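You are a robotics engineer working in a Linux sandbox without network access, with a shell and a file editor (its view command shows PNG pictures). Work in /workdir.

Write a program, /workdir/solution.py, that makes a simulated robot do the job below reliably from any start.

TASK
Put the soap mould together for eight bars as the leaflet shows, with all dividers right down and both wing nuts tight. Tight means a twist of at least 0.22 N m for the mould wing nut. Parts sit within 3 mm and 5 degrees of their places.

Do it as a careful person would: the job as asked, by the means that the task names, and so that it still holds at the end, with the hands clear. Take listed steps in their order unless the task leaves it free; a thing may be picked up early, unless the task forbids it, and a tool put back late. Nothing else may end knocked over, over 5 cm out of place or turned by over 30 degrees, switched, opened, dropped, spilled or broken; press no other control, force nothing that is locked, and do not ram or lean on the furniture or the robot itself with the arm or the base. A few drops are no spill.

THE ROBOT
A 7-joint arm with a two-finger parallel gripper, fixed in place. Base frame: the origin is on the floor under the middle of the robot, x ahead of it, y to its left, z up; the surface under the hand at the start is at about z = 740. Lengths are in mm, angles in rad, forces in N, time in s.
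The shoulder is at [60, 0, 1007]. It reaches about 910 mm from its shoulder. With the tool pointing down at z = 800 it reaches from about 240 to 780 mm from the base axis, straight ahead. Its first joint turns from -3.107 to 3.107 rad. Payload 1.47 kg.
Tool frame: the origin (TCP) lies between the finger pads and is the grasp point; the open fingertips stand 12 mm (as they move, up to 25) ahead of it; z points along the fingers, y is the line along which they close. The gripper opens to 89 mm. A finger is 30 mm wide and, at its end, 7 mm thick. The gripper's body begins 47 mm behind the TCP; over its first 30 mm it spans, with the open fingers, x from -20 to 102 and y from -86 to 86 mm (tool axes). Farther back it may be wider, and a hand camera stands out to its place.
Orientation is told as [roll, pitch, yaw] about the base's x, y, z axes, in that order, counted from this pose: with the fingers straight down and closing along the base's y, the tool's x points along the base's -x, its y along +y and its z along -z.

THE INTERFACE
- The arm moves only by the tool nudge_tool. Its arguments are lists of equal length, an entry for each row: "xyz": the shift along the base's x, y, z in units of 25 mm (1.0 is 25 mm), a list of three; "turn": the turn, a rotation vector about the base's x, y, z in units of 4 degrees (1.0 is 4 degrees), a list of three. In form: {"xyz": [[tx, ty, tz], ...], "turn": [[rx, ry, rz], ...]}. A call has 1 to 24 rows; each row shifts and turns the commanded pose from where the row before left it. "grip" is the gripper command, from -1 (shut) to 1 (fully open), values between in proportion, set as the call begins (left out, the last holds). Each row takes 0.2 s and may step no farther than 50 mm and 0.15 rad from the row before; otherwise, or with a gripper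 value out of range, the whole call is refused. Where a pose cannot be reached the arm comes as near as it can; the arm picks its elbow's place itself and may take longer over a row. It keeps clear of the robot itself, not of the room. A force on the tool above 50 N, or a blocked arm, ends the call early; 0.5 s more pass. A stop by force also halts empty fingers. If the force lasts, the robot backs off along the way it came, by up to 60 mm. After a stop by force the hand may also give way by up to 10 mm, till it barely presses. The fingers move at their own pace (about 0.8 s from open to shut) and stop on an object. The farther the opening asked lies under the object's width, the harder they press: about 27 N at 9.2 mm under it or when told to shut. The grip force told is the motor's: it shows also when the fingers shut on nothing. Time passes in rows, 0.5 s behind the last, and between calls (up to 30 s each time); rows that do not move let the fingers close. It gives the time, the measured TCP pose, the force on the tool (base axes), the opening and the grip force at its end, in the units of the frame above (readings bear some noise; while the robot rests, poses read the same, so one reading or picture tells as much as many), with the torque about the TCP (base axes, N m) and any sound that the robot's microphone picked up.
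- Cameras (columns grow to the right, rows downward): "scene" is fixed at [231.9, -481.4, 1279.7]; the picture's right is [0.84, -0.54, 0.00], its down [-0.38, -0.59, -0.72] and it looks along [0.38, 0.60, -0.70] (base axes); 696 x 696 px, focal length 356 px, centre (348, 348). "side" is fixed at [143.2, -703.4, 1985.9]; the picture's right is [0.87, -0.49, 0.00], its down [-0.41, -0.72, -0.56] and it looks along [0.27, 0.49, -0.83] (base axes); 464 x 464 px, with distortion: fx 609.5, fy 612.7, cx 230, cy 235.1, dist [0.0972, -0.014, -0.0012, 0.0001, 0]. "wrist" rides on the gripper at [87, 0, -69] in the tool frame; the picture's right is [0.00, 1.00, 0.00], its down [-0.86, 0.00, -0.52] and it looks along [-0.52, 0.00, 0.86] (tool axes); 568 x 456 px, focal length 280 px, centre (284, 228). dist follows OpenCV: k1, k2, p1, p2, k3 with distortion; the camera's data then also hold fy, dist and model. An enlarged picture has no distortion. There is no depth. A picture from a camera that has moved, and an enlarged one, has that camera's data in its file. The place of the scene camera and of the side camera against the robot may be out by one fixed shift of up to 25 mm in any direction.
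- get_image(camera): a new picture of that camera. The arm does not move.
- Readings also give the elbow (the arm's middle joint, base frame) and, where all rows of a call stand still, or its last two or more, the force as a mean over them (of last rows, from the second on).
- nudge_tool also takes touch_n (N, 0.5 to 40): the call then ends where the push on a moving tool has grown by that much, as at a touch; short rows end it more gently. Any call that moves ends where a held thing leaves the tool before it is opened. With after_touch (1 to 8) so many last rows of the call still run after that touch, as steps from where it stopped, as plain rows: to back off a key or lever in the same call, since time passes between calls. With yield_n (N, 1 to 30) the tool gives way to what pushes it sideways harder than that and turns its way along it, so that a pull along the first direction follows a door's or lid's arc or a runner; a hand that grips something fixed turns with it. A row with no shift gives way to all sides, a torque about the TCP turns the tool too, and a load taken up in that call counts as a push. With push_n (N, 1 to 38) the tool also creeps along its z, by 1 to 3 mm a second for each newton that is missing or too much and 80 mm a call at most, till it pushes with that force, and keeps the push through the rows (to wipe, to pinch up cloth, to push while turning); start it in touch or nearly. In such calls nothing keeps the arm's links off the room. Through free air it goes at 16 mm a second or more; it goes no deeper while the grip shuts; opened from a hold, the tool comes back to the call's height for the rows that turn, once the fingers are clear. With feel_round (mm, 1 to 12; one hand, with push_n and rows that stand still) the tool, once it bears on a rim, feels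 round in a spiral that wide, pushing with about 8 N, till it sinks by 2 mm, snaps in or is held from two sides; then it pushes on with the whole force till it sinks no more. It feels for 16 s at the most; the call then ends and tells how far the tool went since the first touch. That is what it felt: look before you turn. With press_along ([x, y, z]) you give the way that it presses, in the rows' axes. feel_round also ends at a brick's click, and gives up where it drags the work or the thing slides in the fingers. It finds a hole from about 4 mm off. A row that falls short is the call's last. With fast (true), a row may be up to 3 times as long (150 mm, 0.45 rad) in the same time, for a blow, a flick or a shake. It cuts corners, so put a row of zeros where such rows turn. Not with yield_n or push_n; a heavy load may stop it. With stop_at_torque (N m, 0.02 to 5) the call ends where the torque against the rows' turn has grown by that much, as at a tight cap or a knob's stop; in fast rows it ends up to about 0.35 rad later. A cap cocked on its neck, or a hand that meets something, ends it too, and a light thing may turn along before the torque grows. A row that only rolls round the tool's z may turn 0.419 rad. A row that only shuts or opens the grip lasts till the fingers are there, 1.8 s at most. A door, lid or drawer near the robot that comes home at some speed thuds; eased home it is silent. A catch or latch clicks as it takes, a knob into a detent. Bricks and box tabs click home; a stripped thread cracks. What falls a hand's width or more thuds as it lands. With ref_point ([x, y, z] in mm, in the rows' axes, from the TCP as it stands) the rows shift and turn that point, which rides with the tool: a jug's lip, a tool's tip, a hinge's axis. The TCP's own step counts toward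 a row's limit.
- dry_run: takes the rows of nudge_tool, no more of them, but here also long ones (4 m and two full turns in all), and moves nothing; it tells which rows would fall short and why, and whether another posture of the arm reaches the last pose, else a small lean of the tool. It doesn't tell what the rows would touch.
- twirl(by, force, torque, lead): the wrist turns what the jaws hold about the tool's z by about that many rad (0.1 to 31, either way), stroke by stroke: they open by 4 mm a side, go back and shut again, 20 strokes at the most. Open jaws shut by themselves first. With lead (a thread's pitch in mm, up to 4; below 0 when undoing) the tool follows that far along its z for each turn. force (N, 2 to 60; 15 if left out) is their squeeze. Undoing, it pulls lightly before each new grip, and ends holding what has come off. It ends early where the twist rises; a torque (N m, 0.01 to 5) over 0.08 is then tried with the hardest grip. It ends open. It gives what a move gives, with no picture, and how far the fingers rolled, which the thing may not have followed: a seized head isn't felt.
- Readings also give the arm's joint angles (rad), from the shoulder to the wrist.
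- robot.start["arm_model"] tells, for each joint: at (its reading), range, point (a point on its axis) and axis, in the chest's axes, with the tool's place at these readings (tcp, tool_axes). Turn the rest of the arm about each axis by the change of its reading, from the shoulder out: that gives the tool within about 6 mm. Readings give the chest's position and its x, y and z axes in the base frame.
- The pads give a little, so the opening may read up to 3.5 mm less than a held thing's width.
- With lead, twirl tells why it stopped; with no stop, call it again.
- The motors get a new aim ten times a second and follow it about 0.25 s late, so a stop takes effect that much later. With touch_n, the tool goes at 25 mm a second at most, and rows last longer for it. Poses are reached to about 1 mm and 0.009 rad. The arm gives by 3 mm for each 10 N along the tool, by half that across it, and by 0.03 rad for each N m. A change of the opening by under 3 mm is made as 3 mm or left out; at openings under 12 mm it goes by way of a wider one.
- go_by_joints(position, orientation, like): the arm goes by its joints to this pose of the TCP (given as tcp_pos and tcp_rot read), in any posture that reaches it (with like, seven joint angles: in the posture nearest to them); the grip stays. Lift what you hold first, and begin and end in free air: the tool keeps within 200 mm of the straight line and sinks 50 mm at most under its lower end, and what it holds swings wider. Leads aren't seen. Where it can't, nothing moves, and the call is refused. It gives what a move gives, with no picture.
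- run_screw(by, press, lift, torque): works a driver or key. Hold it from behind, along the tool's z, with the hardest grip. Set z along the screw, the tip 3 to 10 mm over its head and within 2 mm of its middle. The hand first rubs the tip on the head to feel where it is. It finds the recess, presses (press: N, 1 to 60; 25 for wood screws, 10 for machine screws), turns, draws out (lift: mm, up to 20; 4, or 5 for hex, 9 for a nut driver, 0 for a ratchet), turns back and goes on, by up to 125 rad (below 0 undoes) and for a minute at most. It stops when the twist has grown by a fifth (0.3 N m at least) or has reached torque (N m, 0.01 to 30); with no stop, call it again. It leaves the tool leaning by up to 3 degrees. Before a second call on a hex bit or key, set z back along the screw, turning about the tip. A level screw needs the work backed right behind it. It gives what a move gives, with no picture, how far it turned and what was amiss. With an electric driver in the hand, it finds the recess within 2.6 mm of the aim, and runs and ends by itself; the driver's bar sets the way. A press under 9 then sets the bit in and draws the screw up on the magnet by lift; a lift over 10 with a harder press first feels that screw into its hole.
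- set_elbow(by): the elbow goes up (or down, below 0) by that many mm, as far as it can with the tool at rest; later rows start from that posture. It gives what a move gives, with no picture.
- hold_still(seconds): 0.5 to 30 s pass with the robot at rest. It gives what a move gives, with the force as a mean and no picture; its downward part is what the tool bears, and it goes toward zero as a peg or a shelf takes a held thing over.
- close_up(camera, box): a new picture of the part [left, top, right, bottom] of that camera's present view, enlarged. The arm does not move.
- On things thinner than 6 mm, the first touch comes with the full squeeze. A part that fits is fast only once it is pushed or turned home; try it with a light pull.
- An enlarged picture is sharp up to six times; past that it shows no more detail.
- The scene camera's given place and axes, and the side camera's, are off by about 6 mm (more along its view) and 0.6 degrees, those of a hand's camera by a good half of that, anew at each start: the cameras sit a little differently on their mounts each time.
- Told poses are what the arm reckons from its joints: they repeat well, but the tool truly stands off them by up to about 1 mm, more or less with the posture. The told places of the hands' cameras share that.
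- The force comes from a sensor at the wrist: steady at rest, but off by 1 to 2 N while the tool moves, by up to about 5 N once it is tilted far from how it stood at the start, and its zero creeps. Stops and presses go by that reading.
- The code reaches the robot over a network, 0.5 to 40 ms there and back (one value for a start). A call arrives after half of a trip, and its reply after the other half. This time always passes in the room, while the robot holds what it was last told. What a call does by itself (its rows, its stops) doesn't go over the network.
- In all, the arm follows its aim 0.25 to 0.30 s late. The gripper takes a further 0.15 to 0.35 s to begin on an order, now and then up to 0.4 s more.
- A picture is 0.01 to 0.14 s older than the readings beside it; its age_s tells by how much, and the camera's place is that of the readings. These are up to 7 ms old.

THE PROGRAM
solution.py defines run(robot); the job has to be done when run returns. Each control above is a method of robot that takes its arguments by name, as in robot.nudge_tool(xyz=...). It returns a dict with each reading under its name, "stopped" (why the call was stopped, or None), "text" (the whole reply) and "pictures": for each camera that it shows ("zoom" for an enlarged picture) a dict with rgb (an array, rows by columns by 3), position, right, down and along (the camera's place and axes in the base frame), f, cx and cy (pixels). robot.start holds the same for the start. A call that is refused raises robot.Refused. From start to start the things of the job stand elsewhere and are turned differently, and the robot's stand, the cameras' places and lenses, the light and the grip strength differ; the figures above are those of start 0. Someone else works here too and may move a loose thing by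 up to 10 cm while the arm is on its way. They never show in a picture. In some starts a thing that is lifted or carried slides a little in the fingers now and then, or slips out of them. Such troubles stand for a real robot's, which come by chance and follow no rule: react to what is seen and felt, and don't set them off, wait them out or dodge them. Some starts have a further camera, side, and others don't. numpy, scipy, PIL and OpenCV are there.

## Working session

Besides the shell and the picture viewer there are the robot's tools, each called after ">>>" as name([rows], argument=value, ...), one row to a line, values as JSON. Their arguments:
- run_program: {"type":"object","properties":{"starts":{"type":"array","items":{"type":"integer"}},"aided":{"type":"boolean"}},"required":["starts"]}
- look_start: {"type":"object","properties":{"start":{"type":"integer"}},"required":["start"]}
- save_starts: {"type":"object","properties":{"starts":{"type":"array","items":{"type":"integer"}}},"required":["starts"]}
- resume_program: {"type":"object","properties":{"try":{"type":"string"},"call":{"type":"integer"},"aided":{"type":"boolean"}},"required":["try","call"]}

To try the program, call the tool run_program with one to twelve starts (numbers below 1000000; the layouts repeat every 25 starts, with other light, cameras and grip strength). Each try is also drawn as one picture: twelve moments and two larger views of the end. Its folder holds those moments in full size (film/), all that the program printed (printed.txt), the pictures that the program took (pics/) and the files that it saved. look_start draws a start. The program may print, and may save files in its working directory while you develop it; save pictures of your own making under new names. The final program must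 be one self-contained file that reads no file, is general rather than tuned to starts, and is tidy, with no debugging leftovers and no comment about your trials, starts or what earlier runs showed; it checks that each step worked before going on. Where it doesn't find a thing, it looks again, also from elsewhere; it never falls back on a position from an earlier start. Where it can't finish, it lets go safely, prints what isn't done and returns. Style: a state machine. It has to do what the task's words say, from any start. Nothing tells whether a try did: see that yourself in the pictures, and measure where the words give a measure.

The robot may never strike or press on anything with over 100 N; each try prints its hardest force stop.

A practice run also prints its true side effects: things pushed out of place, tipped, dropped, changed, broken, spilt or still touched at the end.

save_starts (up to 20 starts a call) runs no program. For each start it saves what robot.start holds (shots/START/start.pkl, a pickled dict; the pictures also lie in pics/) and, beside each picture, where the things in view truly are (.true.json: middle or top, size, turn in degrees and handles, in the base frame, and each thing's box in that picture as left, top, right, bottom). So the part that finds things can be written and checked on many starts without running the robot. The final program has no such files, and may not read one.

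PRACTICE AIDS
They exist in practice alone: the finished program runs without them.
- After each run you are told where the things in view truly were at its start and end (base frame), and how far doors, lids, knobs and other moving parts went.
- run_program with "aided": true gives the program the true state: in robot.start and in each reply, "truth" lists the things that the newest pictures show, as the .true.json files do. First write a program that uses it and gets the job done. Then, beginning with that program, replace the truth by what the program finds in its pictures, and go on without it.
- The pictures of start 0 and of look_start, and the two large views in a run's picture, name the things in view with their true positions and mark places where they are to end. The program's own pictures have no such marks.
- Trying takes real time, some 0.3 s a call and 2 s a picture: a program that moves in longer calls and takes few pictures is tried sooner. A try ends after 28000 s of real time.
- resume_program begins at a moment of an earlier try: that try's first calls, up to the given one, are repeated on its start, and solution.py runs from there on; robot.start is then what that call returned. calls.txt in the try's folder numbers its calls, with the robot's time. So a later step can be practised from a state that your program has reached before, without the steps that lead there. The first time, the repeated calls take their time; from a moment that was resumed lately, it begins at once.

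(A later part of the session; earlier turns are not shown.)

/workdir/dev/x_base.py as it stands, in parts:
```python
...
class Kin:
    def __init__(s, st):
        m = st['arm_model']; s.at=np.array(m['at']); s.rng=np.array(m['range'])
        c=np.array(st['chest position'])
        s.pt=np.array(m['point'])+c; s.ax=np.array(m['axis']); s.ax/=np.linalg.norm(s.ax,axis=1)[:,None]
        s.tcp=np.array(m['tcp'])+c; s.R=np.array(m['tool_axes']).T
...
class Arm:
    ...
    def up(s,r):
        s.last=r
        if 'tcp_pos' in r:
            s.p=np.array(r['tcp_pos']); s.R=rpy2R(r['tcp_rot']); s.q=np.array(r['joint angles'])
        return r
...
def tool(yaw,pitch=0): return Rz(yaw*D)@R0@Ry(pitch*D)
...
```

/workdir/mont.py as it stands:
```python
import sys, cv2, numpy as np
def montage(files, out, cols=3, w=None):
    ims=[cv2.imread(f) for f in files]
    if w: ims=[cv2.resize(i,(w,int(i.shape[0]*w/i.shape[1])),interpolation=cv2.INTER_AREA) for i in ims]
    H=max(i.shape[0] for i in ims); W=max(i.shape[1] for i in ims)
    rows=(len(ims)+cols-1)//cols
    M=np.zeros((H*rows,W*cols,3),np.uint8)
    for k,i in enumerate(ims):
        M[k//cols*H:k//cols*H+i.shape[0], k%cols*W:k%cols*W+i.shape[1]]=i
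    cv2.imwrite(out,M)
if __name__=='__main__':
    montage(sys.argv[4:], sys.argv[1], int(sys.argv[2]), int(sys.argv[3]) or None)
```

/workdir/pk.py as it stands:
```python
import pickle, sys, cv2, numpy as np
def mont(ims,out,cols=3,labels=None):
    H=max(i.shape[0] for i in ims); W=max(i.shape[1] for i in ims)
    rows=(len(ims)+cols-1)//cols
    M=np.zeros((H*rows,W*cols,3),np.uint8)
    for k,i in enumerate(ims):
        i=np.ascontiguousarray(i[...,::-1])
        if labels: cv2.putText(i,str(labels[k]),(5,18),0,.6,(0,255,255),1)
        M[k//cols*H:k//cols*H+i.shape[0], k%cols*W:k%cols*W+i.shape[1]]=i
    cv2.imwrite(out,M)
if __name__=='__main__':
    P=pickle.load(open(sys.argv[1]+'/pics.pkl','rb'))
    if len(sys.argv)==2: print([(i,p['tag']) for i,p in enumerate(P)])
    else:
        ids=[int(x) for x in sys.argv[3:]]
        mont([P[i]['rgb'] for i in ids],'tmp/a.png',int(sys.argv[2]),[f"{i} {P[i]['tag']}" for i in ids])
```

View /workdir/tmp/a.png

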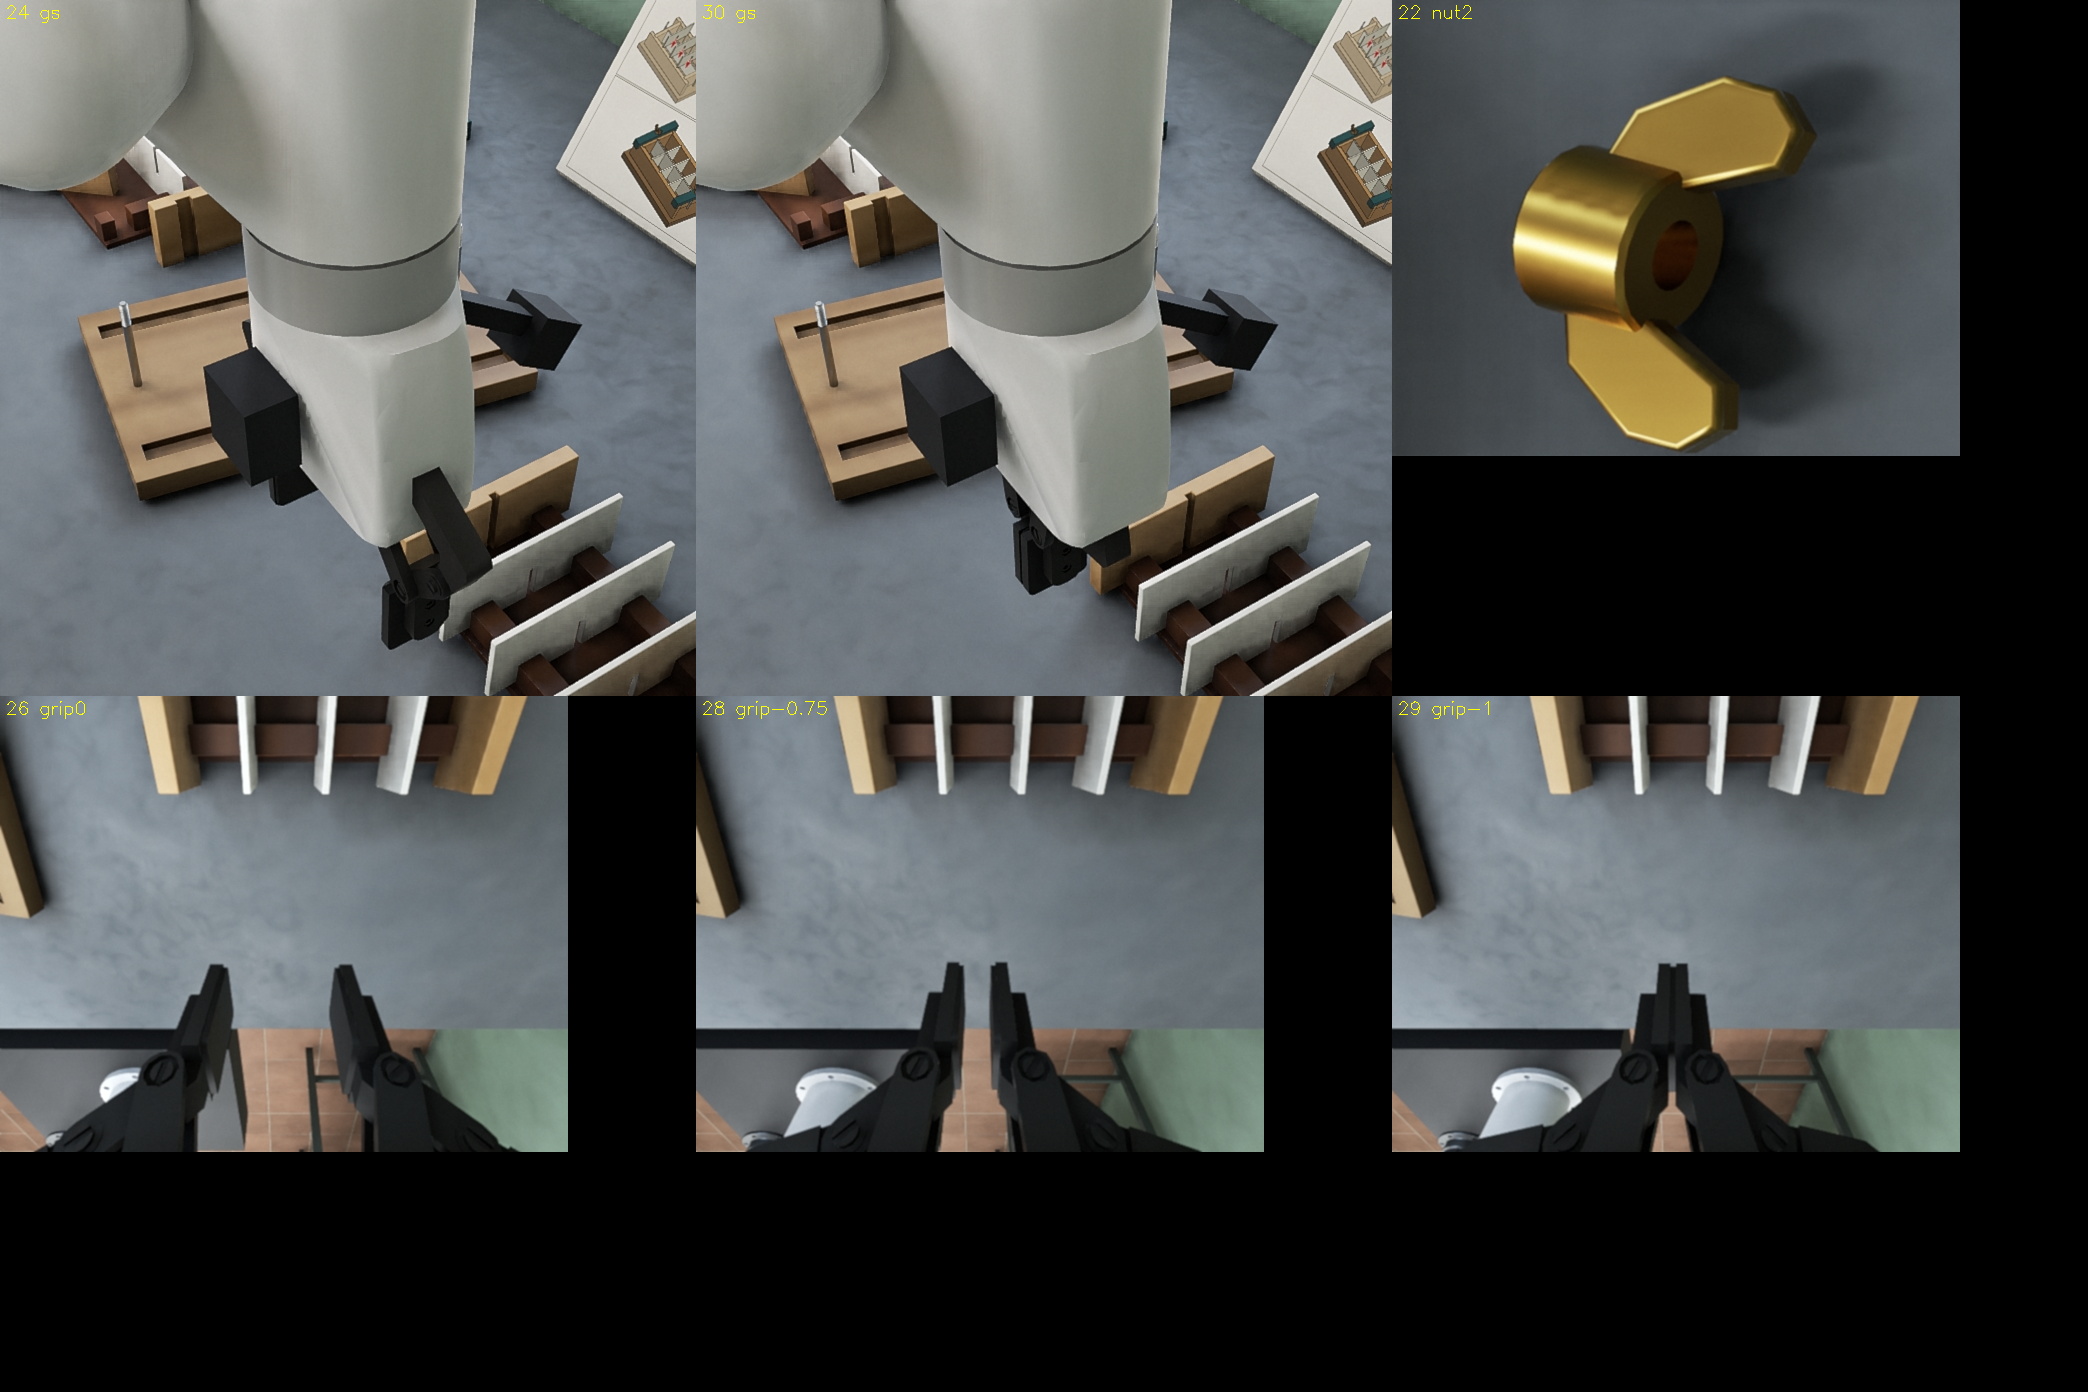

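```bash
mkdir -p /workdir/src; cd /workdir/src; cat > a_geometry.py <<'EOF'
"""Puts the eight-bar soap mould together, step by step as its leaflet shows.

Lengths are in mm, angles in rad, forces in N. A pose is a 4 x 4 matrix. The frame of a
board-like part has its origin in the middle of its top face, x along it and z up.
"""
import itertools
import math
from dataclasses import dataclass, field

import cv2
import numpy as np
from scipy import ndimage
from scipy.spatial.transform import Rotation

DEG = math.pi / 180
EX, EY, EZ = np.eye(3)


# ---------------------------------------------------------------- poses

def rot(vector):
    return Rotation.from_rotvec(np.asarray(vector, float)).as_matrix()


def rot_vector(matrix):
    return Rotation.from_matrix(matrix).as_rotvec()


def pose(position=(0, 0, 0), axes=None):
    result = np.eye(4)
    result[:3, 3] = position
    if axes is not None:
        result[:3, :3] = axes
    return result


def flat_pose(x, y, z, yaw=0.0):
    return pose((x, y, z), rot(EZ * yaw))


def shift(x=0.0, y=0.0, z=0.0):
    return pose((x, y, z))


def spin(vector):
    return pose(axes=rot(vector))


def inv(frame):
    return pose(-frame[:3, :3].T @ frame[:3, 3], frame[:3, :3].T)


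def apply(frame, points):
    return np.asarray(points, float) @ frame[:3, :3].T + frame[:3, 3]


def yaw_of(frame):
    return math.atan2(frame[1, 0], frame[0, 0])


def wrap(angle, period=2 * math.pi):
    return (angle + period / 2) % period - period / 2


def norm(vector):
    return float(np.linalg.norm(vector))


def unit(vectors):
    vectors = np.asarray(vectors, float)
    return vectors / (np.linalg.norm(vectors, axis=-1, keepdims=True) + 1e-12)


def gap(one, other):
    """Distance and angle between two poses."""
    return norm(one[:3, 3] - other[:3, 3]), norm(rot_vector(one[:3, :3] @ other[:3, :3].T))


def blend(one, other, share):
    turn = rot_vector(other[:3, :3] @ one[:3, :3].T)
    return pose(one[:3, 3] + share * (other[:3, 3] - one[:3, 3]), rot(share * turn) @ one[:3, :3])


def box(x0, x1, y0, y1, z0, z1):
    return np.sort(np.array([[x0, y0, z0], [x1, y1, z1]], float), axis=0)


def corners(bounds):
    return np.array(list(itertools.product(*bounds.T)))


EOF
cat > b_shapes.py <<'EOF'
# ---------------------------------------------------------------- shapes of the parts

class Shape:
    """A board with box-shaped cut-outs: its solid boxes and points along its outer edges."""

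    def __init__(self, name, colour, size, cuts=(), extras=()):
        self.name, self.colour, self.size = name, colour, np.array(size, float)
        length, width, height = size
        self.bounds = box(-length / 2, length / 2, -width / 2, width / 2, -height, 0)
        self.solids = [self.bounds]
        for cut in cuts:
            self.solids = [rest for solid in self.solids for rest in self._without(solid, cut)]
        self._sample_edges()
        self.solids = np.array(self.solids + list(extras))

    @staticmethod
    def _without(solid, cut):
        if np.any(cut[0] >= solid[1]) or np.any(cut[1] <= solid[0]):
            return [solid]
        pieces, core = [], solid.copy()
        for axis, end in itertools.product((2, 1, 0), (0, 1)):
            if core[0, axis] < cut[end, axis] < core[1, axis]:
                piece = core.copy()
                piece[1 - end, axis] = core[end, axis] = cut[end, axis]
                pieces.append(piece)
        return pieces

    def _filled(self, point):
        return any(np.all(point > solid[0]) and np.all(point < solid[1]) for solid in self.solids)

    def _sample_edges(self):
        """Edge points with their direction, the normals of both faces and the length they stand for."""
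        marks = [np.unique([solid[:, axis] for solid in self.solids]) for axis in range(3)]
        samples = []
        for along, first, second in ((0, 1, 2), (1, 2, 0), (2, 0, 1)):
            way, one, two = np.eye(3)[[along, first, second]]
            for p, q in itertools.product(marks[first], marks[second]):
                for start, stop in zip(marks[along], marks[along][1:]):
                    middle = way * (start + stop) / 2 + one * p + two * q
                    filled = [(a, b) for a in (-1, 1) for b in (-1, 1)
                              if self._filled(middle + 0.01 * (a * one + b * two))]
                    if len(filled) != 1 or stop - start < 3:
                        continue
                    span = stop - start - 2.4
                    count = max(3, int(span / 3))
                    for offset in (np.arange(count) + 0.5) / count - 0.5:
                        samples.append((middle + way * span * offset, way,
                                        -filled[0][0] * one, -filled[0][1] * two))
        self.points, self.ways, self.face_a, self.face_b = map(np.array, zip(*samples))

    def add_hole(self, radius):
        """Adds the rim of a round hole in the middle of the top face."""
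        angles = np.linspace(0, 2 * math.pi, 20, endpoint=False)
        out = np.c_[np.cos(angles), np.sin(angles), 0 * angles]
        self.points = np.r_[self.points, radius * out]
        self.ways = np.r_[self.ways, np.cross(EZ, out)]
        self.face_a = np.r_[self.face_a, np.tile(EZ, (len(out), 1))]
        self.face_b = np.r_[self.face_b, -out]
        return self


TABLE_Z = 740.0
BASE_HEIGHT = 18.0
GROOVE_Y, GROOVE_DEPTH = 67.0, 6.0
WALL_HEIGHT = 50.0
END_X = 107.6
CROSS_X = (-52.0, 0.0, 52.0)
STUD_X, STUD_HEIGHT = 122.0, 75.0
BAR_THICKNESS = 12.0

BASE = Shape("base", "wood", (292, 184, BASE_HEIGHT),
             [box(-134.6, 134.6, y - 7.6, y + 7.6, -GROOVE_DEPTH, 1) for y in (-GROOVE_Y, GROOVE_Y)],
             [box(x - 3, x + 3, -3, 3, 0, STUD_HEIGHT) for x in (-STUD_X, STUD_X)])
SIDE = Shape("long side", "wood", (268, 14, 56),
             [box(x - 6.6, x + 6.6, 2, 8, -57, 1) for x in (-END_X, END_X)]
             + [box(x - 2.6, x + 2.6, 2, 8, -57, 1) for x in CROSS_X])
END = Shape("short end", "wood", (129, 12, 50), [box(-2.6, 2.6, 2, 7, -51, 1)])
LONG_DIVIDER = Shape("long divider", "white", (210, 4, 50),
                     [box(x - 2.6, x + 2.6, -3, 3, -25.5, 1) for x in CROSS_X])
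CROSS_DIVIDER = Shape("cross divider", "white", (129, 4, 50), [box(-2.6, 2.6, -3, 3, -51, -24.5)])
BAR = Shape("clamp bar", "teal", (172, 24, 20),
            [box(-75, 75, -13, 13, -21, -BAR_THICKNESS)]).add_hole(3.9)


@dataclass(eq=False)
class Body:
    """A thing and its pose: in the base frame, or in the tool frame while it is held."""
    shape: Shape
    pose: np.ndarray
    held: bool = False


def fingertip_reach(opening):
    """How far the fingertips stand ahead of the TCP; the fingers swing on links."""
    return math.sqrt(55 ** 2 - (opening / 2 - 9.5) ** 2) - 30.0


def finger_boxes(opening):
    """Fingers and their links in the tool frame."""
    tip, half = fingertip_reach(opening), opening / 2
    return np.array([box(-x, x, side * half, side * (half + y), tip - z0, tip - z1)
                     for side in (-1, 1)
                     for x, y, z0, z1 in ((15.5, 7, 0, 45), (11, 13, 10, 45), (17, 24, 42, 62),
                                          (17, 46, 58, 100))])


EOF
cat > c_fit.py <<'EOF'
# ---------------------------------------------------------------- pictures and edge fitting

KEY_CHANNEL = {"wood": (1.0, 0.0, -0.45), "white": (0.0, 0.3, 0.7), "teal": (-0.9, 0.8, 0.6)}


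class View:
    """One picture, with the told poses of its camera and of the tool."""

    def __init__(self, picture, tool, opening):
        self.f, self.cx, self.cy = picture["f"], picture["cx"], picture["cy"]
        rgb = np.asarray(picture["rgb"], np.float32)
        if picture.get("dist") is not None:
            given = np.array([[self.f, 0, self.cx - 0.5], [0, picture.get("fy", self.f), self.cy - 0.5], [0, 0, 1]])
            ideal = given.copy()
            ideal[1, 1] = self.f
            rgb = cv2.undistort(rgb, given, np.array(picture["dist"], float), None, ideal)
        self.rgb = rgb
        self.height, self.width = rgb.shape[:2]
        axes = np.array([picture["right"], picture["down"], picture["along"]], float).T
        self.told = pose(picture["position"], Rotation.from_matrix(axes).as_matrix())
        self.tool, self.opening = tool, opening
        self._keys = {}

    def key(self, colour):
        """The picture in the one channel that shows a part's lit face best."""
        if colour not in self._keys:
            self._keys[colour] = cv2.GaussianBlur(self.rgb @ np.float32(KEY_CHANNEL[colour]), (0, 0), 0.7)
        return self._keys[colour]

    def pixels(self, in_camera):
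        depth = np.maximum(in_camera[..., 2:], 1e-3)
        return self.f * in_camera[..., :2] / depth + (self.cx - 0.5, self.cy - 0.5)

    def inside(self, pixels, margin=0):
        return np.all((pixels > margin) & (pixels < (self.width - 1 - margin, self.height - 1 - margin)), axis=-1)

    def frame_of(self, body):
        return self.tool @ body.pose if body.held else body.pose


def hidden(points, eye, frame, solids):
    """Which of the points have one of the boxes (given in `frame`) between them and the eye."""
    local = inv(frame)
    start = apply(local, eye)
    ray = apply(local, points) - start
    ray[np.abs(ray) < 1e-9] = 1e-9
    cuts = (solids - start)[None] / ray[:, None, None]
    enter, leave = cuts.min(axis=2).max(axis=2), cuts.max(axis=2).min(axis=2)
    return np.any((enter < leave) & (enter < 1) & (leave > 0), axis=1)


def sample(image, pixels):
    pixels = np.float32(pixels)
    return cv2.remap(image, pixels[..., 0], pixels[..., 1], cv2.INTER_LINEAR, borderMode=cv2.BORDER_REPLICATE)


def nudged(frame, change):
    return frame @ pose(change[:3], rot(change[3:]))


def change_between(frame, other):
    step = inv(frame) @ other
    return np.r_[step[:3, 3], rot_vector(step[:3, :3])]


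def slack(x, y, z, roll, pitch, yaw):
    """How far a pose may be off along and round its own axes (mm and degrees)."""
    return np.array([x, y, z, roll * DEG, pitch * DEG, yaw * DEG])


@dataclass
class Match:
    """How well a body's edges were found: of those in sight, how many and what share."""
    seen: int = 0
    found: int = 0

    @property
    def share(self):
        return self.found / max(self.seen, 1)


class Eye:
    """The wrist camera: fits the edges of known shapes to its pictures."""

    def __init__(self):
        self.mount = np.eye(4)

    def camera(self, view):
        return view.told @ self.mount

    def project(self, view, points):
        return view.pixels(apply(inv(self.camera(view)), points))

    def on_level(self, view, pixels, z):
        """Where the rays through the pixels meet the height z."""
        camera = self.camera(view)
        pixels = np.asarray(pixels, float)
        rays = np.concatenate([(pixels - (view.cx - 0.5, view.cy - 0.5)) / view.f,
                               np.ones(pixels.shape[:-1] + (1,))], axis=-1) @ camera[:3, :3].T
        return camera[:3, 3] + rays * (z - camera[2, 3]) / rays[..., 2:]

    def edges_in_sight(self, view, camera, body, others):
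        """Edge points of the body's upward faces that the camera sees, and the way out of the face there."""
        frame, shape = view.frame_of(body), body.shape
        axes, eye = frame[:3, :3], camera[:3, 3]
        a_is_up = shape.face_a @ axes[2] > shape.face_b @ axes[2]
        lit = np.where(a_is_up[:, None], shape.face_a, shape.face_b) @ axes.T
        out = np.where(a_is_up[:, None], shape.face_b, shape.face_a) @ axes.T
        points = apply(frame, shape.points)
        level = np.abs(np.sum(lit * (points - apply(frame, shape.bounds.mean(axis=0))), axis=1))
        outermost = level > np.abs(lit @ axes) @ shape.size / 2 - 0.1
        keep = (lit[:, 2] > 0.7) & outermost & (np.sum(lit * unit(eye - points), axis=1) > 0.15)
        in_camera = apply(inv(camera), points)
        keep &= (in_camera[:, 2] > 20) & view.inside(view.pixels(in_camera), 4)
        index = np.flatnonzero(keep)
        blockers = [(view.frame_of(other), other.shape.solids) for other in others if other is not body]
        blockers.append((view.tool, finger_boxes(view.opening) + np.array([[[-1.0]], [[1.0]]]).reshape(2, 1) * (1, 0.3, 1)))
        for step in (-1.0, 1.2):
            for blocker in blockers + [(frame, shape.solids)]:
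                if len(index):
                    index = index[~hidden(points[index] + 0.3 * lit[index] + step * out[index], eye, *blocker)]
        return points[index], shape.ways[index] @ axes.T, out[index]

    def measure(self, view, camera, body, others, reach):
        """Looks across each edge, `reach` mm to either side, for the step from the lit face to its surroundings."""
        points, ways, out = self.edges_in_sight(view, camera, body, others)
        if not len(points):
            return None
        to_camera = inv(camera)
        in_camera = apply(to_camera, points)
        pixels = view.pixels(in_camera)
        along = unit(view.pixels(apply(to_camera, points + 0.5 * ways)) - pixels)
        across = along[:, ::-1] * (1, -1)
        outward = np.sum(across * (view.pixels(apply(to_camera, points + 0.5 * out)) - pixels), axis=1)
        across *= np.sign(outward)[:, None]
        scale = view.f / in_camera[:, 2]
        span = np.maximum(reach * scale, 2.0)
        steps = np.arange(-math.ceil(span.max()) - 2, math.ceil(span.max()) + 2.1, 0.5)
        line = pixels[:, None] + across[:, None] * steps[None, :, None]
        image = view.key(body.shape.colour)
        profile = sum(sample(image, line + along[:, None] * side) for side in (-0.8, 0, 0.8)) / 3
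        fall = np.zeros_like(profile)
        fall[:, 2:-2] = (profile[:, :-4] - profile[:, 4:]) / 2
        peak = (fall >= np.roll(fall, 1, 1)) & (fall > np.roll(fall, -1, 1)) & (np.abs(steps) <= span[:, None])
        merit = np.where(peak, np.sqrt(np.maximum(fall, 0)) * np.exp(-0.5 * (steps / span[:, None]) ** 2), 0)
        best = np.clip(merit.argmax(axis=1), 1, len(steps) - 2)
        before, at, after = (fall[np.arange(len(best)), best + k] for k in (-1, 0, 1))
        offset = steps[best] + 0.25 * (before - after) / np.minimum(before - 2 * at + after, -1e-6)
        strength = np.where(merit.max(axis=1) > 0, np.clip((at - 1.5) / 5, 0, 1), 0)
        slope = np.c_[across, -np.sum(across * in_camera[:, :2], axis=1) / in_camera[:, 2]] * scale[:, None]
        return points, in_camera, slope, np.where(strength > 0, offset, 0), strength, scale

    def fit(self, views, free, others=(), reaches=(3, 1.5, 0.8, 0.6), mount_slack=None):
        """Moves the bodies in `free` (each with its slack) onto their edges in the views.

        With `mount_slack` the camera's seat on the hand is fitted too. Gives a Match for each body.
        """
        bodies = list(free)
        everything = bodies + [body for body in others if body not in free]
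        first_view = len(bodies) + 1
        drift = slack(0.25, 0.25, 0.25, 0.03, 0.03, 0.03) if len(views) > 1 else np.full(6, 1e-6)
        slacks = np.concatenate([free[body] for body in bodies]
                                + [np.full(6, 1e-6) if mount_slack is None else mount_slack] + [drift] * len(views))
        priors = [body.pose.copy() for body in bodies] + [self.mount.copy()] + [np.eye(4)] * len(views)
        state = [frame.copy() for frame in priors]
        matches = {}
        for reach in reaches:
            rows, offsets, weights, scales, owners = [], [], [], [], []
            for v, view in enumerate(views):
                camera = view.told @ state[len(bodies)] @ state[first_view + v]
                for b, body in enumerate(bodies):
                    measured = self.measure(view, camera, body, everything, reach)
                    if measured is None:
                        continue
                    points, in_camera, slope, offset, strength, scale = measured
                    frame = view.frame_of(body)
                    in_body = slope @ camera[:3, :3].T @ frame[:3, :3]
                    by_camera = -np.c_[slope, np.cross(in_camera, slope)]
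                    row = np.zeros((len(points), len(state), 6))
                    row[:, b] = np.c_[in_body, np.cross(apply(inv(frame), points), in_body)]
                    row[:, len(bodies)] = by_camera
                    row[:, first_view + v] = 0 if body.held else by_camera
                    rows.append(row.reshape(len(points), -1) * slacks)
                    offsets.append(offset)
                    weights.append(strength)
                    scales.append(scale)
                    owners.append(np.full(len(points), b))
            if not rows:
                return {body: Match() for body in bodies}
            rows, offsets, weights, scales, owners = map(np.concatenate, (rows, offsets, weights, scales, owners))
            so_far = np.concatenate([change_between(*pair) for pair in zip(priors, state)]) / slacks
            noise = np.hypot(0.35, 0.15 * scales)
            step, rest = np.zeros(len(slacks)), offsets
            for tolerance in (1.0, 0.7, 0.5, 0.35, 0.25, 0.25):
                limit = np.maximum(tolerance * reach * scales, 1.2 * noise)
                weight = weights / (1 + (rest / limit) ** 2) ** 2 / (2 * noise) ** 2
                step = np.linalg.solve(rows.T @ (rows * weight[:, None]) + np.eye(len(slacks)),
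                                       rows.T @ (weight * offsets) - so_far)
                rest = offsets - rows @ step
            state = [nudged(frame, change) for frame, change in zip(state, (step * slacks).reshape(-1, 6))]
            good = (weights > 0.15) & (np.abs(rest) < 2.5 * noise)
            for b, body in enumerate(bodies):
                body.pose = state[b]
                matches[body] = Match(int(np.sum(owners == b)), int(np.sum(good & (owners == b))))
        if mount_slack is not None:
            self.mount = state[len(bodies)]
        return matches


EOF
cd ..; cat > dev/util.py <<'EOF'
import glob, pickle, sys, time
exec(''.join(open(f).read() for f in sorted(glob.glob('/workdir/src/[a-y]_*.py'))))
np.set_printoptions(precision=2, suppress=True, linewidth=160)
def old_views(run):
    P=pickle.load(open(run+'/pics.pkl','rb'))
    out=[]
    for p in P:
        v=View(p,pose(p['p'],p['R']),p['opening'] or 88.8); v.tag=p['tag']; out.append(v)
    return out
def draw(eye,view,bodies,k=2,others=()):
    im=cv2.resize(np.clip(view.rgb,0,255).astype(np.uint8),None,fx=k,fy=k,interpolation=cv2.INTER_CUBIC)
    for b in bodies:
        pts,_,_=eye.edges_in_sight(view,eye.camera(view),b,list(bodies)+list(others))
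        for u in eye.project(view,pts):
            cv2.circle(im,tuple(np.round(((u+.5)*k-.5)*8).astype(int)),8,(255,0,0),-1,cv2.LINE_AA,3)
    return im
def desc(T):
    r=Rotation.from_matrix(T[:3,:3]).as_euler('xyz')/DEG
    return '[%.2f %.2f %.2f | %.2f %.2f %.2f]'%(*T[:3,3],*r)
sys.path.insert(0,'/workdir')
from pk import mont
EOF
cat > dev/t1.py <<'EOF'
exec(open('/workdir/dev/util.py').read())
V=old_views('runs/003_start0')
print(desc(inv(V[3].tool)@V[3].told), desc(inv(V[5].tool)@V[5].told))
for ids in ([3,4,5,6,7,8,9,10,11],[0,1,2],[1,4,7],[1,3,4,7],[4,7],[9,10,11],[0,1,2,4,7],list(range(12))):
    eye=Eye(); b=Body(BASE,flat_pose(529,79,758,-11*DEG))
    t=time.time()
    m=eye.fit([V[i] for i in ids],{b:slack(10,10,3,.2,.2,3)},reaches=(8,5,3,1.5,1,.7,.7),mount_slack=slack(3,3,3,.4,.4,.4))
    print(ids,desc(b.pose),desc(eye.mount),m[b],round(time.time()-t,2))
for i in range(12):
    c=Body(BASE,b.pose.copy()); m=eye.fit([V[i]],{c:slack(3,3,3,.1,.1,3)}); print(i,desc(c.pose),m[c])
mont([draw(eye,V[i],[b]) for i in (4,5)],'tmp/a.png',2)
EOF
python3 dev/t1.py
```

```text
[86.66 0.77 -69.62 | -31.18 0.00 90.02] [87.17 -0.69 -69.52 | -31.19 0.04 89.97]
[3, 4, 5, 6, 7, 8, 9, 10, 11] [528.99 78.53 761.13 | -0.06 0.02 -10.53] [1.18 -2.18 -0.36 | 0.05 -0.06 -0.20] Match(seen=5391, found=5391) 0.58
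[0, 1, 2] [526.56 79.38 759.70 | -0.04 -0.02 -10.59] [0.04 -0.23 1.73 | -0.01 -0.01 -0.16] Match(seen=1601, found=1601) 0.16
[1, 4, 7] [528.93 78.41 761.13 | -0.07 0.01 -10.49] [1.14 -2.13 -0.24 | 0.04 -0.04 -0.24] Match(seen=1983, found=1983) 0.19
[1, 3, 4, 7] [528.91 78.46 761.28 | -0.06 0.01 -10.51] [1.25 -2.09 -0.36 | 0.05 -0.06 -0.22] Match(seen=2552, found=2552) 0.25
[4, 7] [529.00 78.40 759.94 | -0.07 0.03 -10.64] [1.51 -2.82 0.56 | 0.01 -0.14 -0.12] Match(seen=1317, found=1317) 0.12
[9, 10, 11] [529.00 78.75 759.40 | -0.09 0.03 -10.71] [0.89 -2.21 1.41 | 0.05 -0.01 -0.00] Match(seen=1772, found=1772) 0.18
[0, 1, 2, 4, 7] [528.88 78.47 761.22 | -0.06 -0.02 -10.56] [1.00 -2.11 -0.26 | 0.04 -0.02 -0.18] Match(seen=2938, found=2936) 0.32
[0, 1, 2, 3, 4, 5, 6, 7, 8, 9, 10, 11] [528.97 78.55 761.24 | -0.06 0.01 -10.55] [1.09 -2.16 -0.39 | 0.05 -0.04 -0.18] Match(seen=7013, found=7011) 0.88
0 [528.87 78.40 761.92 | 0.01 -0.02 -10.58] Match(seen=380, found=380)
1 [528.88 78.49 761.95 | -0.08 -0.04 -10.54] Match(seen=666, found=666)
2 [529.11 78.76 761.34 | -0.06 -0.01 -10.62] Match(seen=575, found=573)
3 [528.93 78.58 761.35 | -0.07 0.01 -10.54] Match(seen=569, found=569)
4 [528.95 78.34 761.11 | -0.09 0.03 -10.58] Match(seen=659, found=659)
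5 [529.03 78.50 761.31 | -0.05 0.01 -10.57] Match(seen=587, found=587)
6 [528.83 78.53 761.23 | -0.09 0.03 -10.54] Match(seen=566, found=566)
7 [529.00 78.47 760.97 | -0.04 -0.03 -10.52] Match(seen=658, found=658)
8 [529.03 78.38 760.87 | -0.05 -0.01 -10.55] Match(seen=583, found=583)
9 [529.26 78.67 760.84 | -0.08 0.05 -10.48] Match(seen=552, found=552)
10 [528.80 78.61 761.29 | -0.07 -0.06 -10.54] Match(seen=663, found=663)
11 [528.95 78.75 761.57 | -0.05 0.04 -10.58] Match(seen=554, found=554)
```

```bash
cd /workdir; cat > dev/t2.py <<'EOF'
exec(open('/workdir/dev/util.py').read())
for run in ('runs/003_start0','runs/004_start0'):
  V=old_views(run)
  for v in V:
    if v.width==568 and abs(v.f-280.3)<1: print(v.tag,v.tool[:3,3],desc(inv(v.tool)@v.told), v.told[:3,3]-apply(v.tool,[86.8,0,-69.5]))
for s in range(6):
    st=pickle.load(open(f'shots/{s}/start.pkl','rb')); T=pose(st['tcp_pos'],Rotation.from_euler('xyz',st['tcp_rot']).as_matrix()@np.diag([-1,1,-1.]))
    print(desc(inv(T)@View(st['pictures']['wrist'],T,88).told))
EOF
python3 dev/t2.py
```

```text
survey [ 519.6 -300.2 1079.9] [86.61 0.58 -69.41 | -31.18 -0.04 90.01] [-0.11 -0.58 -0.18]
survey [ 519.2   60.2 1079.3] [86.45 1.16 -69.94 | -31.07 -0.10 90.04] [-0.52 -1.16  0.2 ]
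survey [ 519.5  380.1 1079.5] [86.70 1.06 -69.36 | -31.17 -0.07 90.04] [-0.01 -1.06 -0.18]
base [528.4  78.6 929.5] [86.66 0.77 -69.62 | -31.18 0.00 90.02] [-0.28 -0.73  0.13]
base [528.7  79.3 929.8] [87.67 -0.16 -69.32 | -31.22 0.05 90.00] [-0.01 -0.88 -0.17]
base [528.8  79.3 929.7] [87.17 -0.69 -69.52 | -31.19 0.04 89.97] [-0.12 -0.77  0.03]
base [528.1  79.3 929.8] [86.50 0.79 -69.61 | -31.13 0.01 90.00] [-0.45 -0.72  0.11]
base [528.   79.2 929.6] [85.75 -0.08 -69.43 | -31.09 -0.05 89.97] [-0.28 -1.02 -0.07]
base [528.5  79.5 929.7] [86.45 -1.07 -69.30 | -31.10 0.03 89.94] [-0.23 -1.1  -0.2 ]
base [528.5  79.2 949.6] [85.98 0.03 -69.59 | -31.08 -0.07 89.93] [-0.12 -0.74 -0.35]
base [528.   79.4 949.5] [86.64 1.13 -69.60 | -31.13 -0.10 90.00] [-0.4  -1.07  0.  ]
base [528.4  79.2 950. ] [87.50 0.25 -69.08 | -31.15 0.05 90.02] [-0.4  -0.75  0.  ]
 [528.4  79.2 950. ] [87.50 0.25 -69.08 | -31.15 0.05 90.01] [-0.4  -0.75  0.  ]
groove_full [377.5 176.2 875.8] [86.68 0.87 -69.62 | -31.16 -0.04 90.00] [-0.33 -0.82  0.05]
stud_full [491.   85.8 896.2] [86.73 1.03 -69.25 | -31.17 -0.05 90.02] [-0.13 -1.02 -0.25]
side_wide_full [479.7 249.2 845.8] [86.45 0.90 -69.55 | -31.18 -0.03 90.00] [-0.36 -0.89 -0.14]
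side_mid_full [588.1 248.9 845.4] [86.66 0.79 -69.74 | -31.10 -0.05 90.03] [-0.27 -0.78  0.13]
ldiv_full [496.2 383.  846.2] [86.63 0.94 -69.67 | -31.16 -0.12 90.02] [-0.26 -0.93  0.06]
ldiv2_full [580.4 383.1 845.5] [86.66 0.93 -69.74 | -31.07 -0.15 90.00] [-0.27 -0.92  0.13]
bar_full [704.8 278.4 825.5] [86.66 0.73 -69.59 | -31.14 -0.14 89.98] [ 0.09 -0.75  0.01]
end_full [ 496.1 -137.5  846.4] [86.65 0.46 -69.65 | -31.15 -0.06 90.01] [-0.2  -0.46  0.05]
nut_full [ 494.6 -461.9  796.1] [86.46 0.96 -69.53 | -31.14 -0.06 90.02] [-0.3  -0.96 -0.15]
grip1 [ 400.4 -200.3  899.9] [86.50 1.07 -69.60 | -31.11 -0.11 90.04] [-0.3  -1.07  0.1 ]
grip0.5 [ 400.4 -200.3  899.9] [86.50 1.07 -69.60 | -31.11 -0.11 90.03] [-0.3  -1.07  0.1 ]
grip0 [ 400.4 -200.3  899.9] [86.50 1.07 -69.60 | -31.11 -0.11 90.04] [-0.3  -1.07  0.1 ]
grip-0.5 [ 400.4 -200.3  899.9] [86.50 1.07 -69.60 | -31.11 -0.11 90.03] [-0.3  -1.07  0.1 ]
grip-0.75 [ 400.4 -200.3  899.9] [86.50 1.07 -69.60 | -31.11 -0.11 90.04] [-0.3  -1.07  0.1 ]
grip-1 [ 400.4 -200.3  899.9] [86.50 1.07 -69.60 | -31.11 -0.11 90.04] [-0.3  -1.07  0.1 ]
[86.80 -1.00 -69.50 | -31.12 0.03 89.91]
[86.80 1.30 -69.50 | -31.16 0.04 90.02]
[87.10 1.11 -69.70 | -31.19 0.06 90.07]
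[87.20 -0.72 -69.50 | -31.10 -0.05 89.99]
[85.70 -0.08 -69.50 | -31.17 -0.03 89.89]
[85.84 -0.03 -69.43 | -31.19 -0.01 90.01]
```

```bash
cd /workdir; cat > dev/t3.py <<'EOF'
exec(open('/workdir/dev/util.py').read())
V=old_views('runs/003_start0')[:12]
M=pose([86.8,0,-69.5],Rotation.from_euler('xyz',[-31.14*DEG,0,90*DEG]).as_matrix())
for mode in (0,1):
    if mode:
        for v in V: v.told=v.tool@M
    eye=Eye(); b=Body(BASE,flat_pose(529,79,758,-11*DEG))
    m=eye.fit(V,{b:slack(10,10,3,.2,.2,3)},reaches=(8,5,3,1.5,1,.7,.7),mount_slack=slack(3,3,3,.4,.4,.4))
    print(desc(b.pose),desc(eye.mount))
    E=[]
    for i in range(12):
        c=Body(BASE,b.pose.copy()); m=eye.fit([V[i]],{c:slack(3,3,3,.3,.3,3)}); E.append(change_between(b.pose,c.pose)*[1,1,1,1/DEG,1/DEG,1/DEG])
    print(np.std(E,axis=0))
EOF
python3 dev/t3.py
```

```text
[528.97 78.55 761.24 | -0.06 0.01 -10.55] [1.09 -2.16 -0.39 | 0.05 -0.04 -0.18]
[0.14 0.14 0.36 0.09 0.08 0.03]
[529.28 79.18 760.75 | -0.11 -0.02 -10.58] [1.29 -2.26 0.15 | 0.05 -0.08 -0.19]
[0.18 0.16 0.31 0.1  0.08 0.03]
```

```bash
cd /workdir; python3 - <<'EOF'
import re
s=open('src/c_fit.py').read()
s=s.replace('''        axes = np.array([picture["right"], picture["down"], picture["along"]], float).T
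        self.told = pose(picture["position"], Rotation.from_matrix(axes).as_matrix())
''','')
s=s.replace('"""One picture, with the told poses of its camera and of the tool."""','"""One picture of the wrist camera, with the pose of the tool."""')
s=s.replace('''    def __init__(self):
        self.mount = np.eye(4)

    def camera(self, view):
        return view.told @ self.mount
''','''    def __init__(self, picture, tool):
        axes = np.array([picture["right"], picture["down"], picture["along"]], float).T
        self.mount = inv(tool) @ pose(picture["position"], Rotation.from_matrix(axes).as_matrix())

    def camera(self, view):
        return view.tool @ self.mount
''')
s=s.replace("camera = view.told @ state","camera = view.tool @ state")
open('src/c_fit.py','w').write(s)
s=open('dev/util.py').read()
s=s.replace("v.tag=p['tag'];","v.tag=p['tag']; v.pic={k:x for k,x in p.items() if k!='rgb'};")
open('dev/util.py','w').write(s)
EOF
sed -i 's/^BASE_HEIGHT = 18.0/BASE_HEIGHT = 20.0/; s/122.0, 75.0/122.0, 73.0/' src/b_shapes.py
cat > dev/t4.py <<'EOF'
exec(open('/workdir/dev/util.py').read())
V=old_views('runs/003_start0')[:12]; W=old_views('runs/004_start0')
eye=Eye(V[0].pic,V[0].tool); b=Body(BASE,flat_pose(529,79,760,-11*DEG))
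m=eye.fit(V,{b:slack(10,10,3,.2,.2,3)},reaches=(8,5,3,1.5,1,.7,.7),mount_slack=slack(3,3,3,.4,.4,.4))
print(desc(b.pose),desc(eye.mount))
def prof(view,frame,p0,p1,colour,thr=.25):
    s=np.linspace(0,1,int(norm(np.subtract(p1,p0))*20)); P=np.array(p0)+s[:,None]*np.subtract(p1,p0)
    u=eye.project(view,apply(frame,P)); ok=view.inside(u,2); v=sample(view.key(colour),u[None])[0]
    g=np.gradient(ndimage.gaussian_filter1d(v,2))*ok; ax=np.argmax(np.abs(np.subtract(p1,p0)))
    a=np.abs(g); pk=np.flatnonzero((a>np.roll(a,1))&(a>=np.roll(a,-1))&(a>thr*a.max()))
    return ' '.join('%.2f%s'%(P[i,ax],'+' if g[i]>0 else '-') for i in pk)
s=Body(SIDE,flat_pose(627,248,796,178*DEG))
for i in (6,9):
    m=eye.fit([W[i]],{s:slack(3,3,3,.2,.2,3)}); print(desc(s.pose),m[s]); print(prof(W[i],s.pose,[-140,5,0],[140,5,0],'wood'));  print(prof(W[i],s.pose,[-140,-2,0],[140,-2,0],'wood')); print(prof(W[i],s.pose,[25,-12,0],[25,12,0],'wood'))
    for j in ((7,8) if i==6 else (10,)): print(' zoom',prof(W[j],s.pose,[-140,5,0],[140,5,0],'wood'), '|', prof(W[j],s.pose,[-140,-2,0],[140,-2,0],'wood'))
s=Body(LONG_DIVIDER,flat_pose(535,382,796,-90*DEG)); m=eye.fit([W[11]],{s:slack(3,3,3,.2,.2,3)}); print(desc(s.pose),m[s]); print(prof(W[11],s.pose,[-140,0,0],[140,0,0],'white'))
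print(' slot depth',prof(W[14],s.pose,[0,2,5],[0,2,-55],'white',.15))
s=Body(END,flat_pose(535,-137,796,180*DEG)); m=eye.fit([W[17]],{s:slack(3,3,3,.2,.2,3)}); print(desc(s.pose),m[s]); print(prof(W[17],s.pose,[-80,4,0],[80,4,0],'wood'),'|',prof(W[18],s.pose,[0,-8,0],[0,8,0],'wood'),'|',prof(W[18],s.pose,[10,-8,0],[10,8,0],'wood'))
s=Body(CROSS_DIVIDER,flat_pose(535,-181,796,0*DEG)); m=eye.fit([W[17]],{s:slack(3,3,3,.2,.2,3)}); print(desc(s.pose),m[s]); print(prof(W[17],s.pose,[-80,0,0],[80,0,0],'white'))
s=Body(BAR,flat_pose(742,292,760,-3*DEG)); m=eye.fit([W[15]],{s:slack(3,3,3,.2,.2,3)}); print(desc(s.pose),m[s]); print(prof(W[15],s.pose,[-100,0,0],[100,0,0],'teal'),'|',prof(W[16],s.pose,[-10,0,0],[10,0,0],'teal',.1),'|',prof(W[16],s.pose,[0,-15,0],[0,15,0],'teal',.1))
for i in (0,3):
  c=Body(BASE,b.pose.copy()); m=eye.fit([W[i]],{c:slack(3,3,3,.2,.2,3)}); print(desc(c.pose),m[c])
  if i==0: print(prof(W[1],c.pose,[-125,50,0],[-125,100,0],'wood',.15),'|',prof(W[1],c.pose,[-150,67,0],[-120,67,0],'wood',.15))
# stud tops by triangulation
for sx in (-1,1):
    A=np.zeros((3,3));r=np.zeros(3)
    ims=[]
    for v in V[3:]:
        u=eye.project(v,apply(b.pose,[sx*122,0,73]))
        if v.inside(u,20):
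            im=cv2.resize(cv2.getRectSubPix(v.rgb,(40,40),tuple(map(float,u))),None,fx=5,fy=5,interpolation=cv2.INTER_CUBIC).clip(0,255).astype(np.uint8); cv2.circle(im,(100,100),2,(255,0,0),-1); ims.append(im)
    mont(ims,'tmp/s%d.png'%sx,9)
import os; os.system('python3 mont.py tmp/a.png 1 0 tmp/s-1.png tmp/s1.png')
EOF
python3 dev/t4.py
```

```text
[529.28 79.18 760.78 | -0.11 -0.02 -10.58] [88.66 1.29 -68.23 | -31.09 -0.17 89.88]
[627.03 247.06 796.04 | -0.01 -0.02 178.33] Match(seen=116, found=115)
-3.58- -2.38- 2.53+ 3.73+ 49.03- 49.48- 49.73- 50.23- 50.78- 53.43+ 53.98+ 54.38+ 54.68+ 55.18+ 101.54- 102.04- 102.64- 103.14- 103.69- 111.79+ 112.30+ 112.70+ 113.45+ 114.00+ 133.20- 133.65-
133.40- 133.90- 134.45-
-7.34+ -6.84+ 7.04- 7.54- 8.09-
 zoom 101.39- 102.84- 112.30+ 114.25+ | 87.49- 87.89+ 89.24- 90.74+ 91.74+ 91.99- 92.34+ 92.99- 94.54+ 95.34- 96.29+ 96.54- 97.14+ 98.49- 98.89+ 99.24- 100.19- 100.69- 100.99+ 101.64- 102.19+ 102.44- 102.94- 103.79+ 104.59- 105.49+ 105.74- 106.24- 106.69- 107.54- 108.09- 108.49- 109.19+ 109.49- 110.04- 110.79- 111.09- 111.59- 112.35+ 112.90+ 113.40+ 113.90- 114.30- 114.65- 115.10- 115.55- 116.20- 117.65- 118.35- 119.50- 120.10- 120.40+ 120.90- 121.40- 121.70+ 123.05+ 124.75+ 125.10- 125.90+
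 zoom 49.38- 54.58+ | 28.53+ 28.93+ 29.93- 30.23+ 30.53- 31.18+ 31.63- 32.93- 33.48+ 34.13+ 34.48- 34.83- 35.08+ 35.78+ 36.68- 37.03+ 37.43+ 38.13- 38.53+ 38.78- 39.83- 40.33+ 40.93+ 41.53+ 41.93+ 42.98+ 43.38- 43.83+ 44.13- 44.73- 45.13+ 46.33- 46.68+ 47.18+ 47.83- 48.08+ 48.33- 48.93+ 49.58- 49.93+ 50.48- 50.78+ 51.28- 51.63+ 52.23+ 54.83+ 55.18- 55.63- 56.04+ 57.04+ 57.29- 57.79+ 58.14- 58.69+ 59.04- 59.94- 60.19+ 61.24- 61.54+ 62.14- 62.59+ 63.74+ 63.99- 64.49+ 64.79- 65.04+ 65.29- 65.59+ 65.94- 66.29+ 67.69- 68.14- 68.39+ 68.69+ 68.94- 69.49-
[627.04 247.44 796.24 | -0.01 -0.02 178.41] Match(seen=180, found=180)
-114.45- -113.95- -101.44+ -101.14+ -100.64+ -55.13- -54.58- -49.43+ -48.93+ -48.43+ -3.03- -2.48- 1.38+ 1.98+ 2.53+ 3.08+ 49.38- 53.83+ 54.38+ 101.14- 101.44- 113.30+ 113.90+ 114.45+ 115.05+
-125.75+ -125.05+ -124.75+ -123.40+ -118.30- -111.79+ -106.84- -104.49+ -103.34+ -102.84+ -99.04+ -93.99- -93.54- -91.84+ -87.99- -86.84- -86.39- -83.04+ -79.29+ -69.94+ -60.09+ -57.29- -56.14+ -50.18- -49.03+ -43.03+ -38.73- -36.98- -35.88+ -33.18- -32.68- -29.23+ -25.48+ -19.93+ -17.28- -16.13+ -14.48+ -12.33- -9.08- -8.53- -6.18- -5.68- -4.68- -4.13- -1.68- -0.93- -0.33- 2.33- 4.73- 5.38- 5.88- 7.43- 9.53- 12.23+ 13.98- 15.18+ 16.73- 19.43- 20.58- 22.13- 32.68+ 35.73+ 37.18+ 37.58+ 38.43+ 39.08+ 40.28+ 40.83+ 41.88+ 44.03+ 46.18+ 51.08+ 51.38+ 54.48+ 55.08+ 57.64+ 64.79- 66.94- 68.09+ 70.29- 75.74- 76.84+ 83.34- 83.84- 88.79- 92.54+ 93.14+ 94.79- 98.59+ 103.49- 106.79+ 110.64- 111.19- 112.25+ 118.20-
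-7.94+ -7.39+ -6.84+ -6.24+ 6.84-
 zoom -2.38- 1.53+ 2.58+ | -22.88+ -21.53+ -21.08+ -20.83- -20.43- -20.13+ -19.83- -19.28+ -18.98- -18.33+ -17.43+ -16.43+ -16.08- -15.53- -14.63+ -13.33+ -13.03- -12.73+ -12.43- -12.08+ -11.43+ -11.13- -10.83+ -10.53- -9.58- -8.98- -8.58- -7.78- -6.93- -5.98- -5.28- -4.83+ -4.33+ -3.58- -3.23+ -2.68- -2.43- -1.98- -1.13+ -0.83+ -0.33- 0.43- 1.08- 1.68- 2.08+ 2.53- 2.93+ 3.48- 3.78+ 4.53- 5.48- 5.73+ 5.98- 6.73- 7.23- 7.73- 8.03+ 8.28- 8.58+ 9.08- 10.13- 10.98- 12.03- 12.48- 13.13- 13.53+ 13.83+ 14.73+ 15.13+ 15.63+ 15.88- 16.13+ 17.48+ 17.78- 18.03+
[535.02 381.66 795.87 | -0.00 -0.04 -89.93] Match(seen=144, found=132)
-105.44+ -104.94+ -54.53- -54.03- -49.58+ -49.18+ -3.18- -2.73- 2.28+ 2.78+ 49.28- 54.23+ 105.04- 105.49- 124.30+ 124.75+ 125.00+ 138.80-
 slot depth -16.57+ -16.82+ -24.82- -48.44-
[534.62 -136.82 795.25 | -0.00 0.01 179.97] Match(seen=100, found=100)
-64.90+ -64.45+ -64.20+ -63.69+ -3.38- -2.13- -1.68- 0.58+ 1.03+ 1.53+ 2.33+ 2.78+ 64.25- 65.45- | -5.89+ 2.23- | -5.89+ 5.74- 6.24-
[534.70 -180.98 795.28 | -0.01 0.00 0.01] Match(seen=88, found=86)
-64.70+ -64.30+ 63.84- 64.30- 65.00-
[742.02 291.51 759.40 | 0.00 -0.03 -3.52] Match(seen=144, found=132)
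-86.05+ -3.33- -3.08- -2.53- 2.78+ 3.23+ 85.75- 86.00- | -4.44+ -3.98- -3.48- 3.48+ 3.88+ | -11.89+ -3.78- -3.43- 3.63+ 4.18+ 12.05-
[529.10 79.34 760.49 | -0.16 -0.11 -10.55] Match(seen=430, found=430)
59.06- 59.91+ 73.62- 74.62+ 91.79- | -145.74+ -134.52- -134.02-
[529.25 79.27 760.45 | -0.04 -0.04 -10.59] Match(seen=630, found=630)
```

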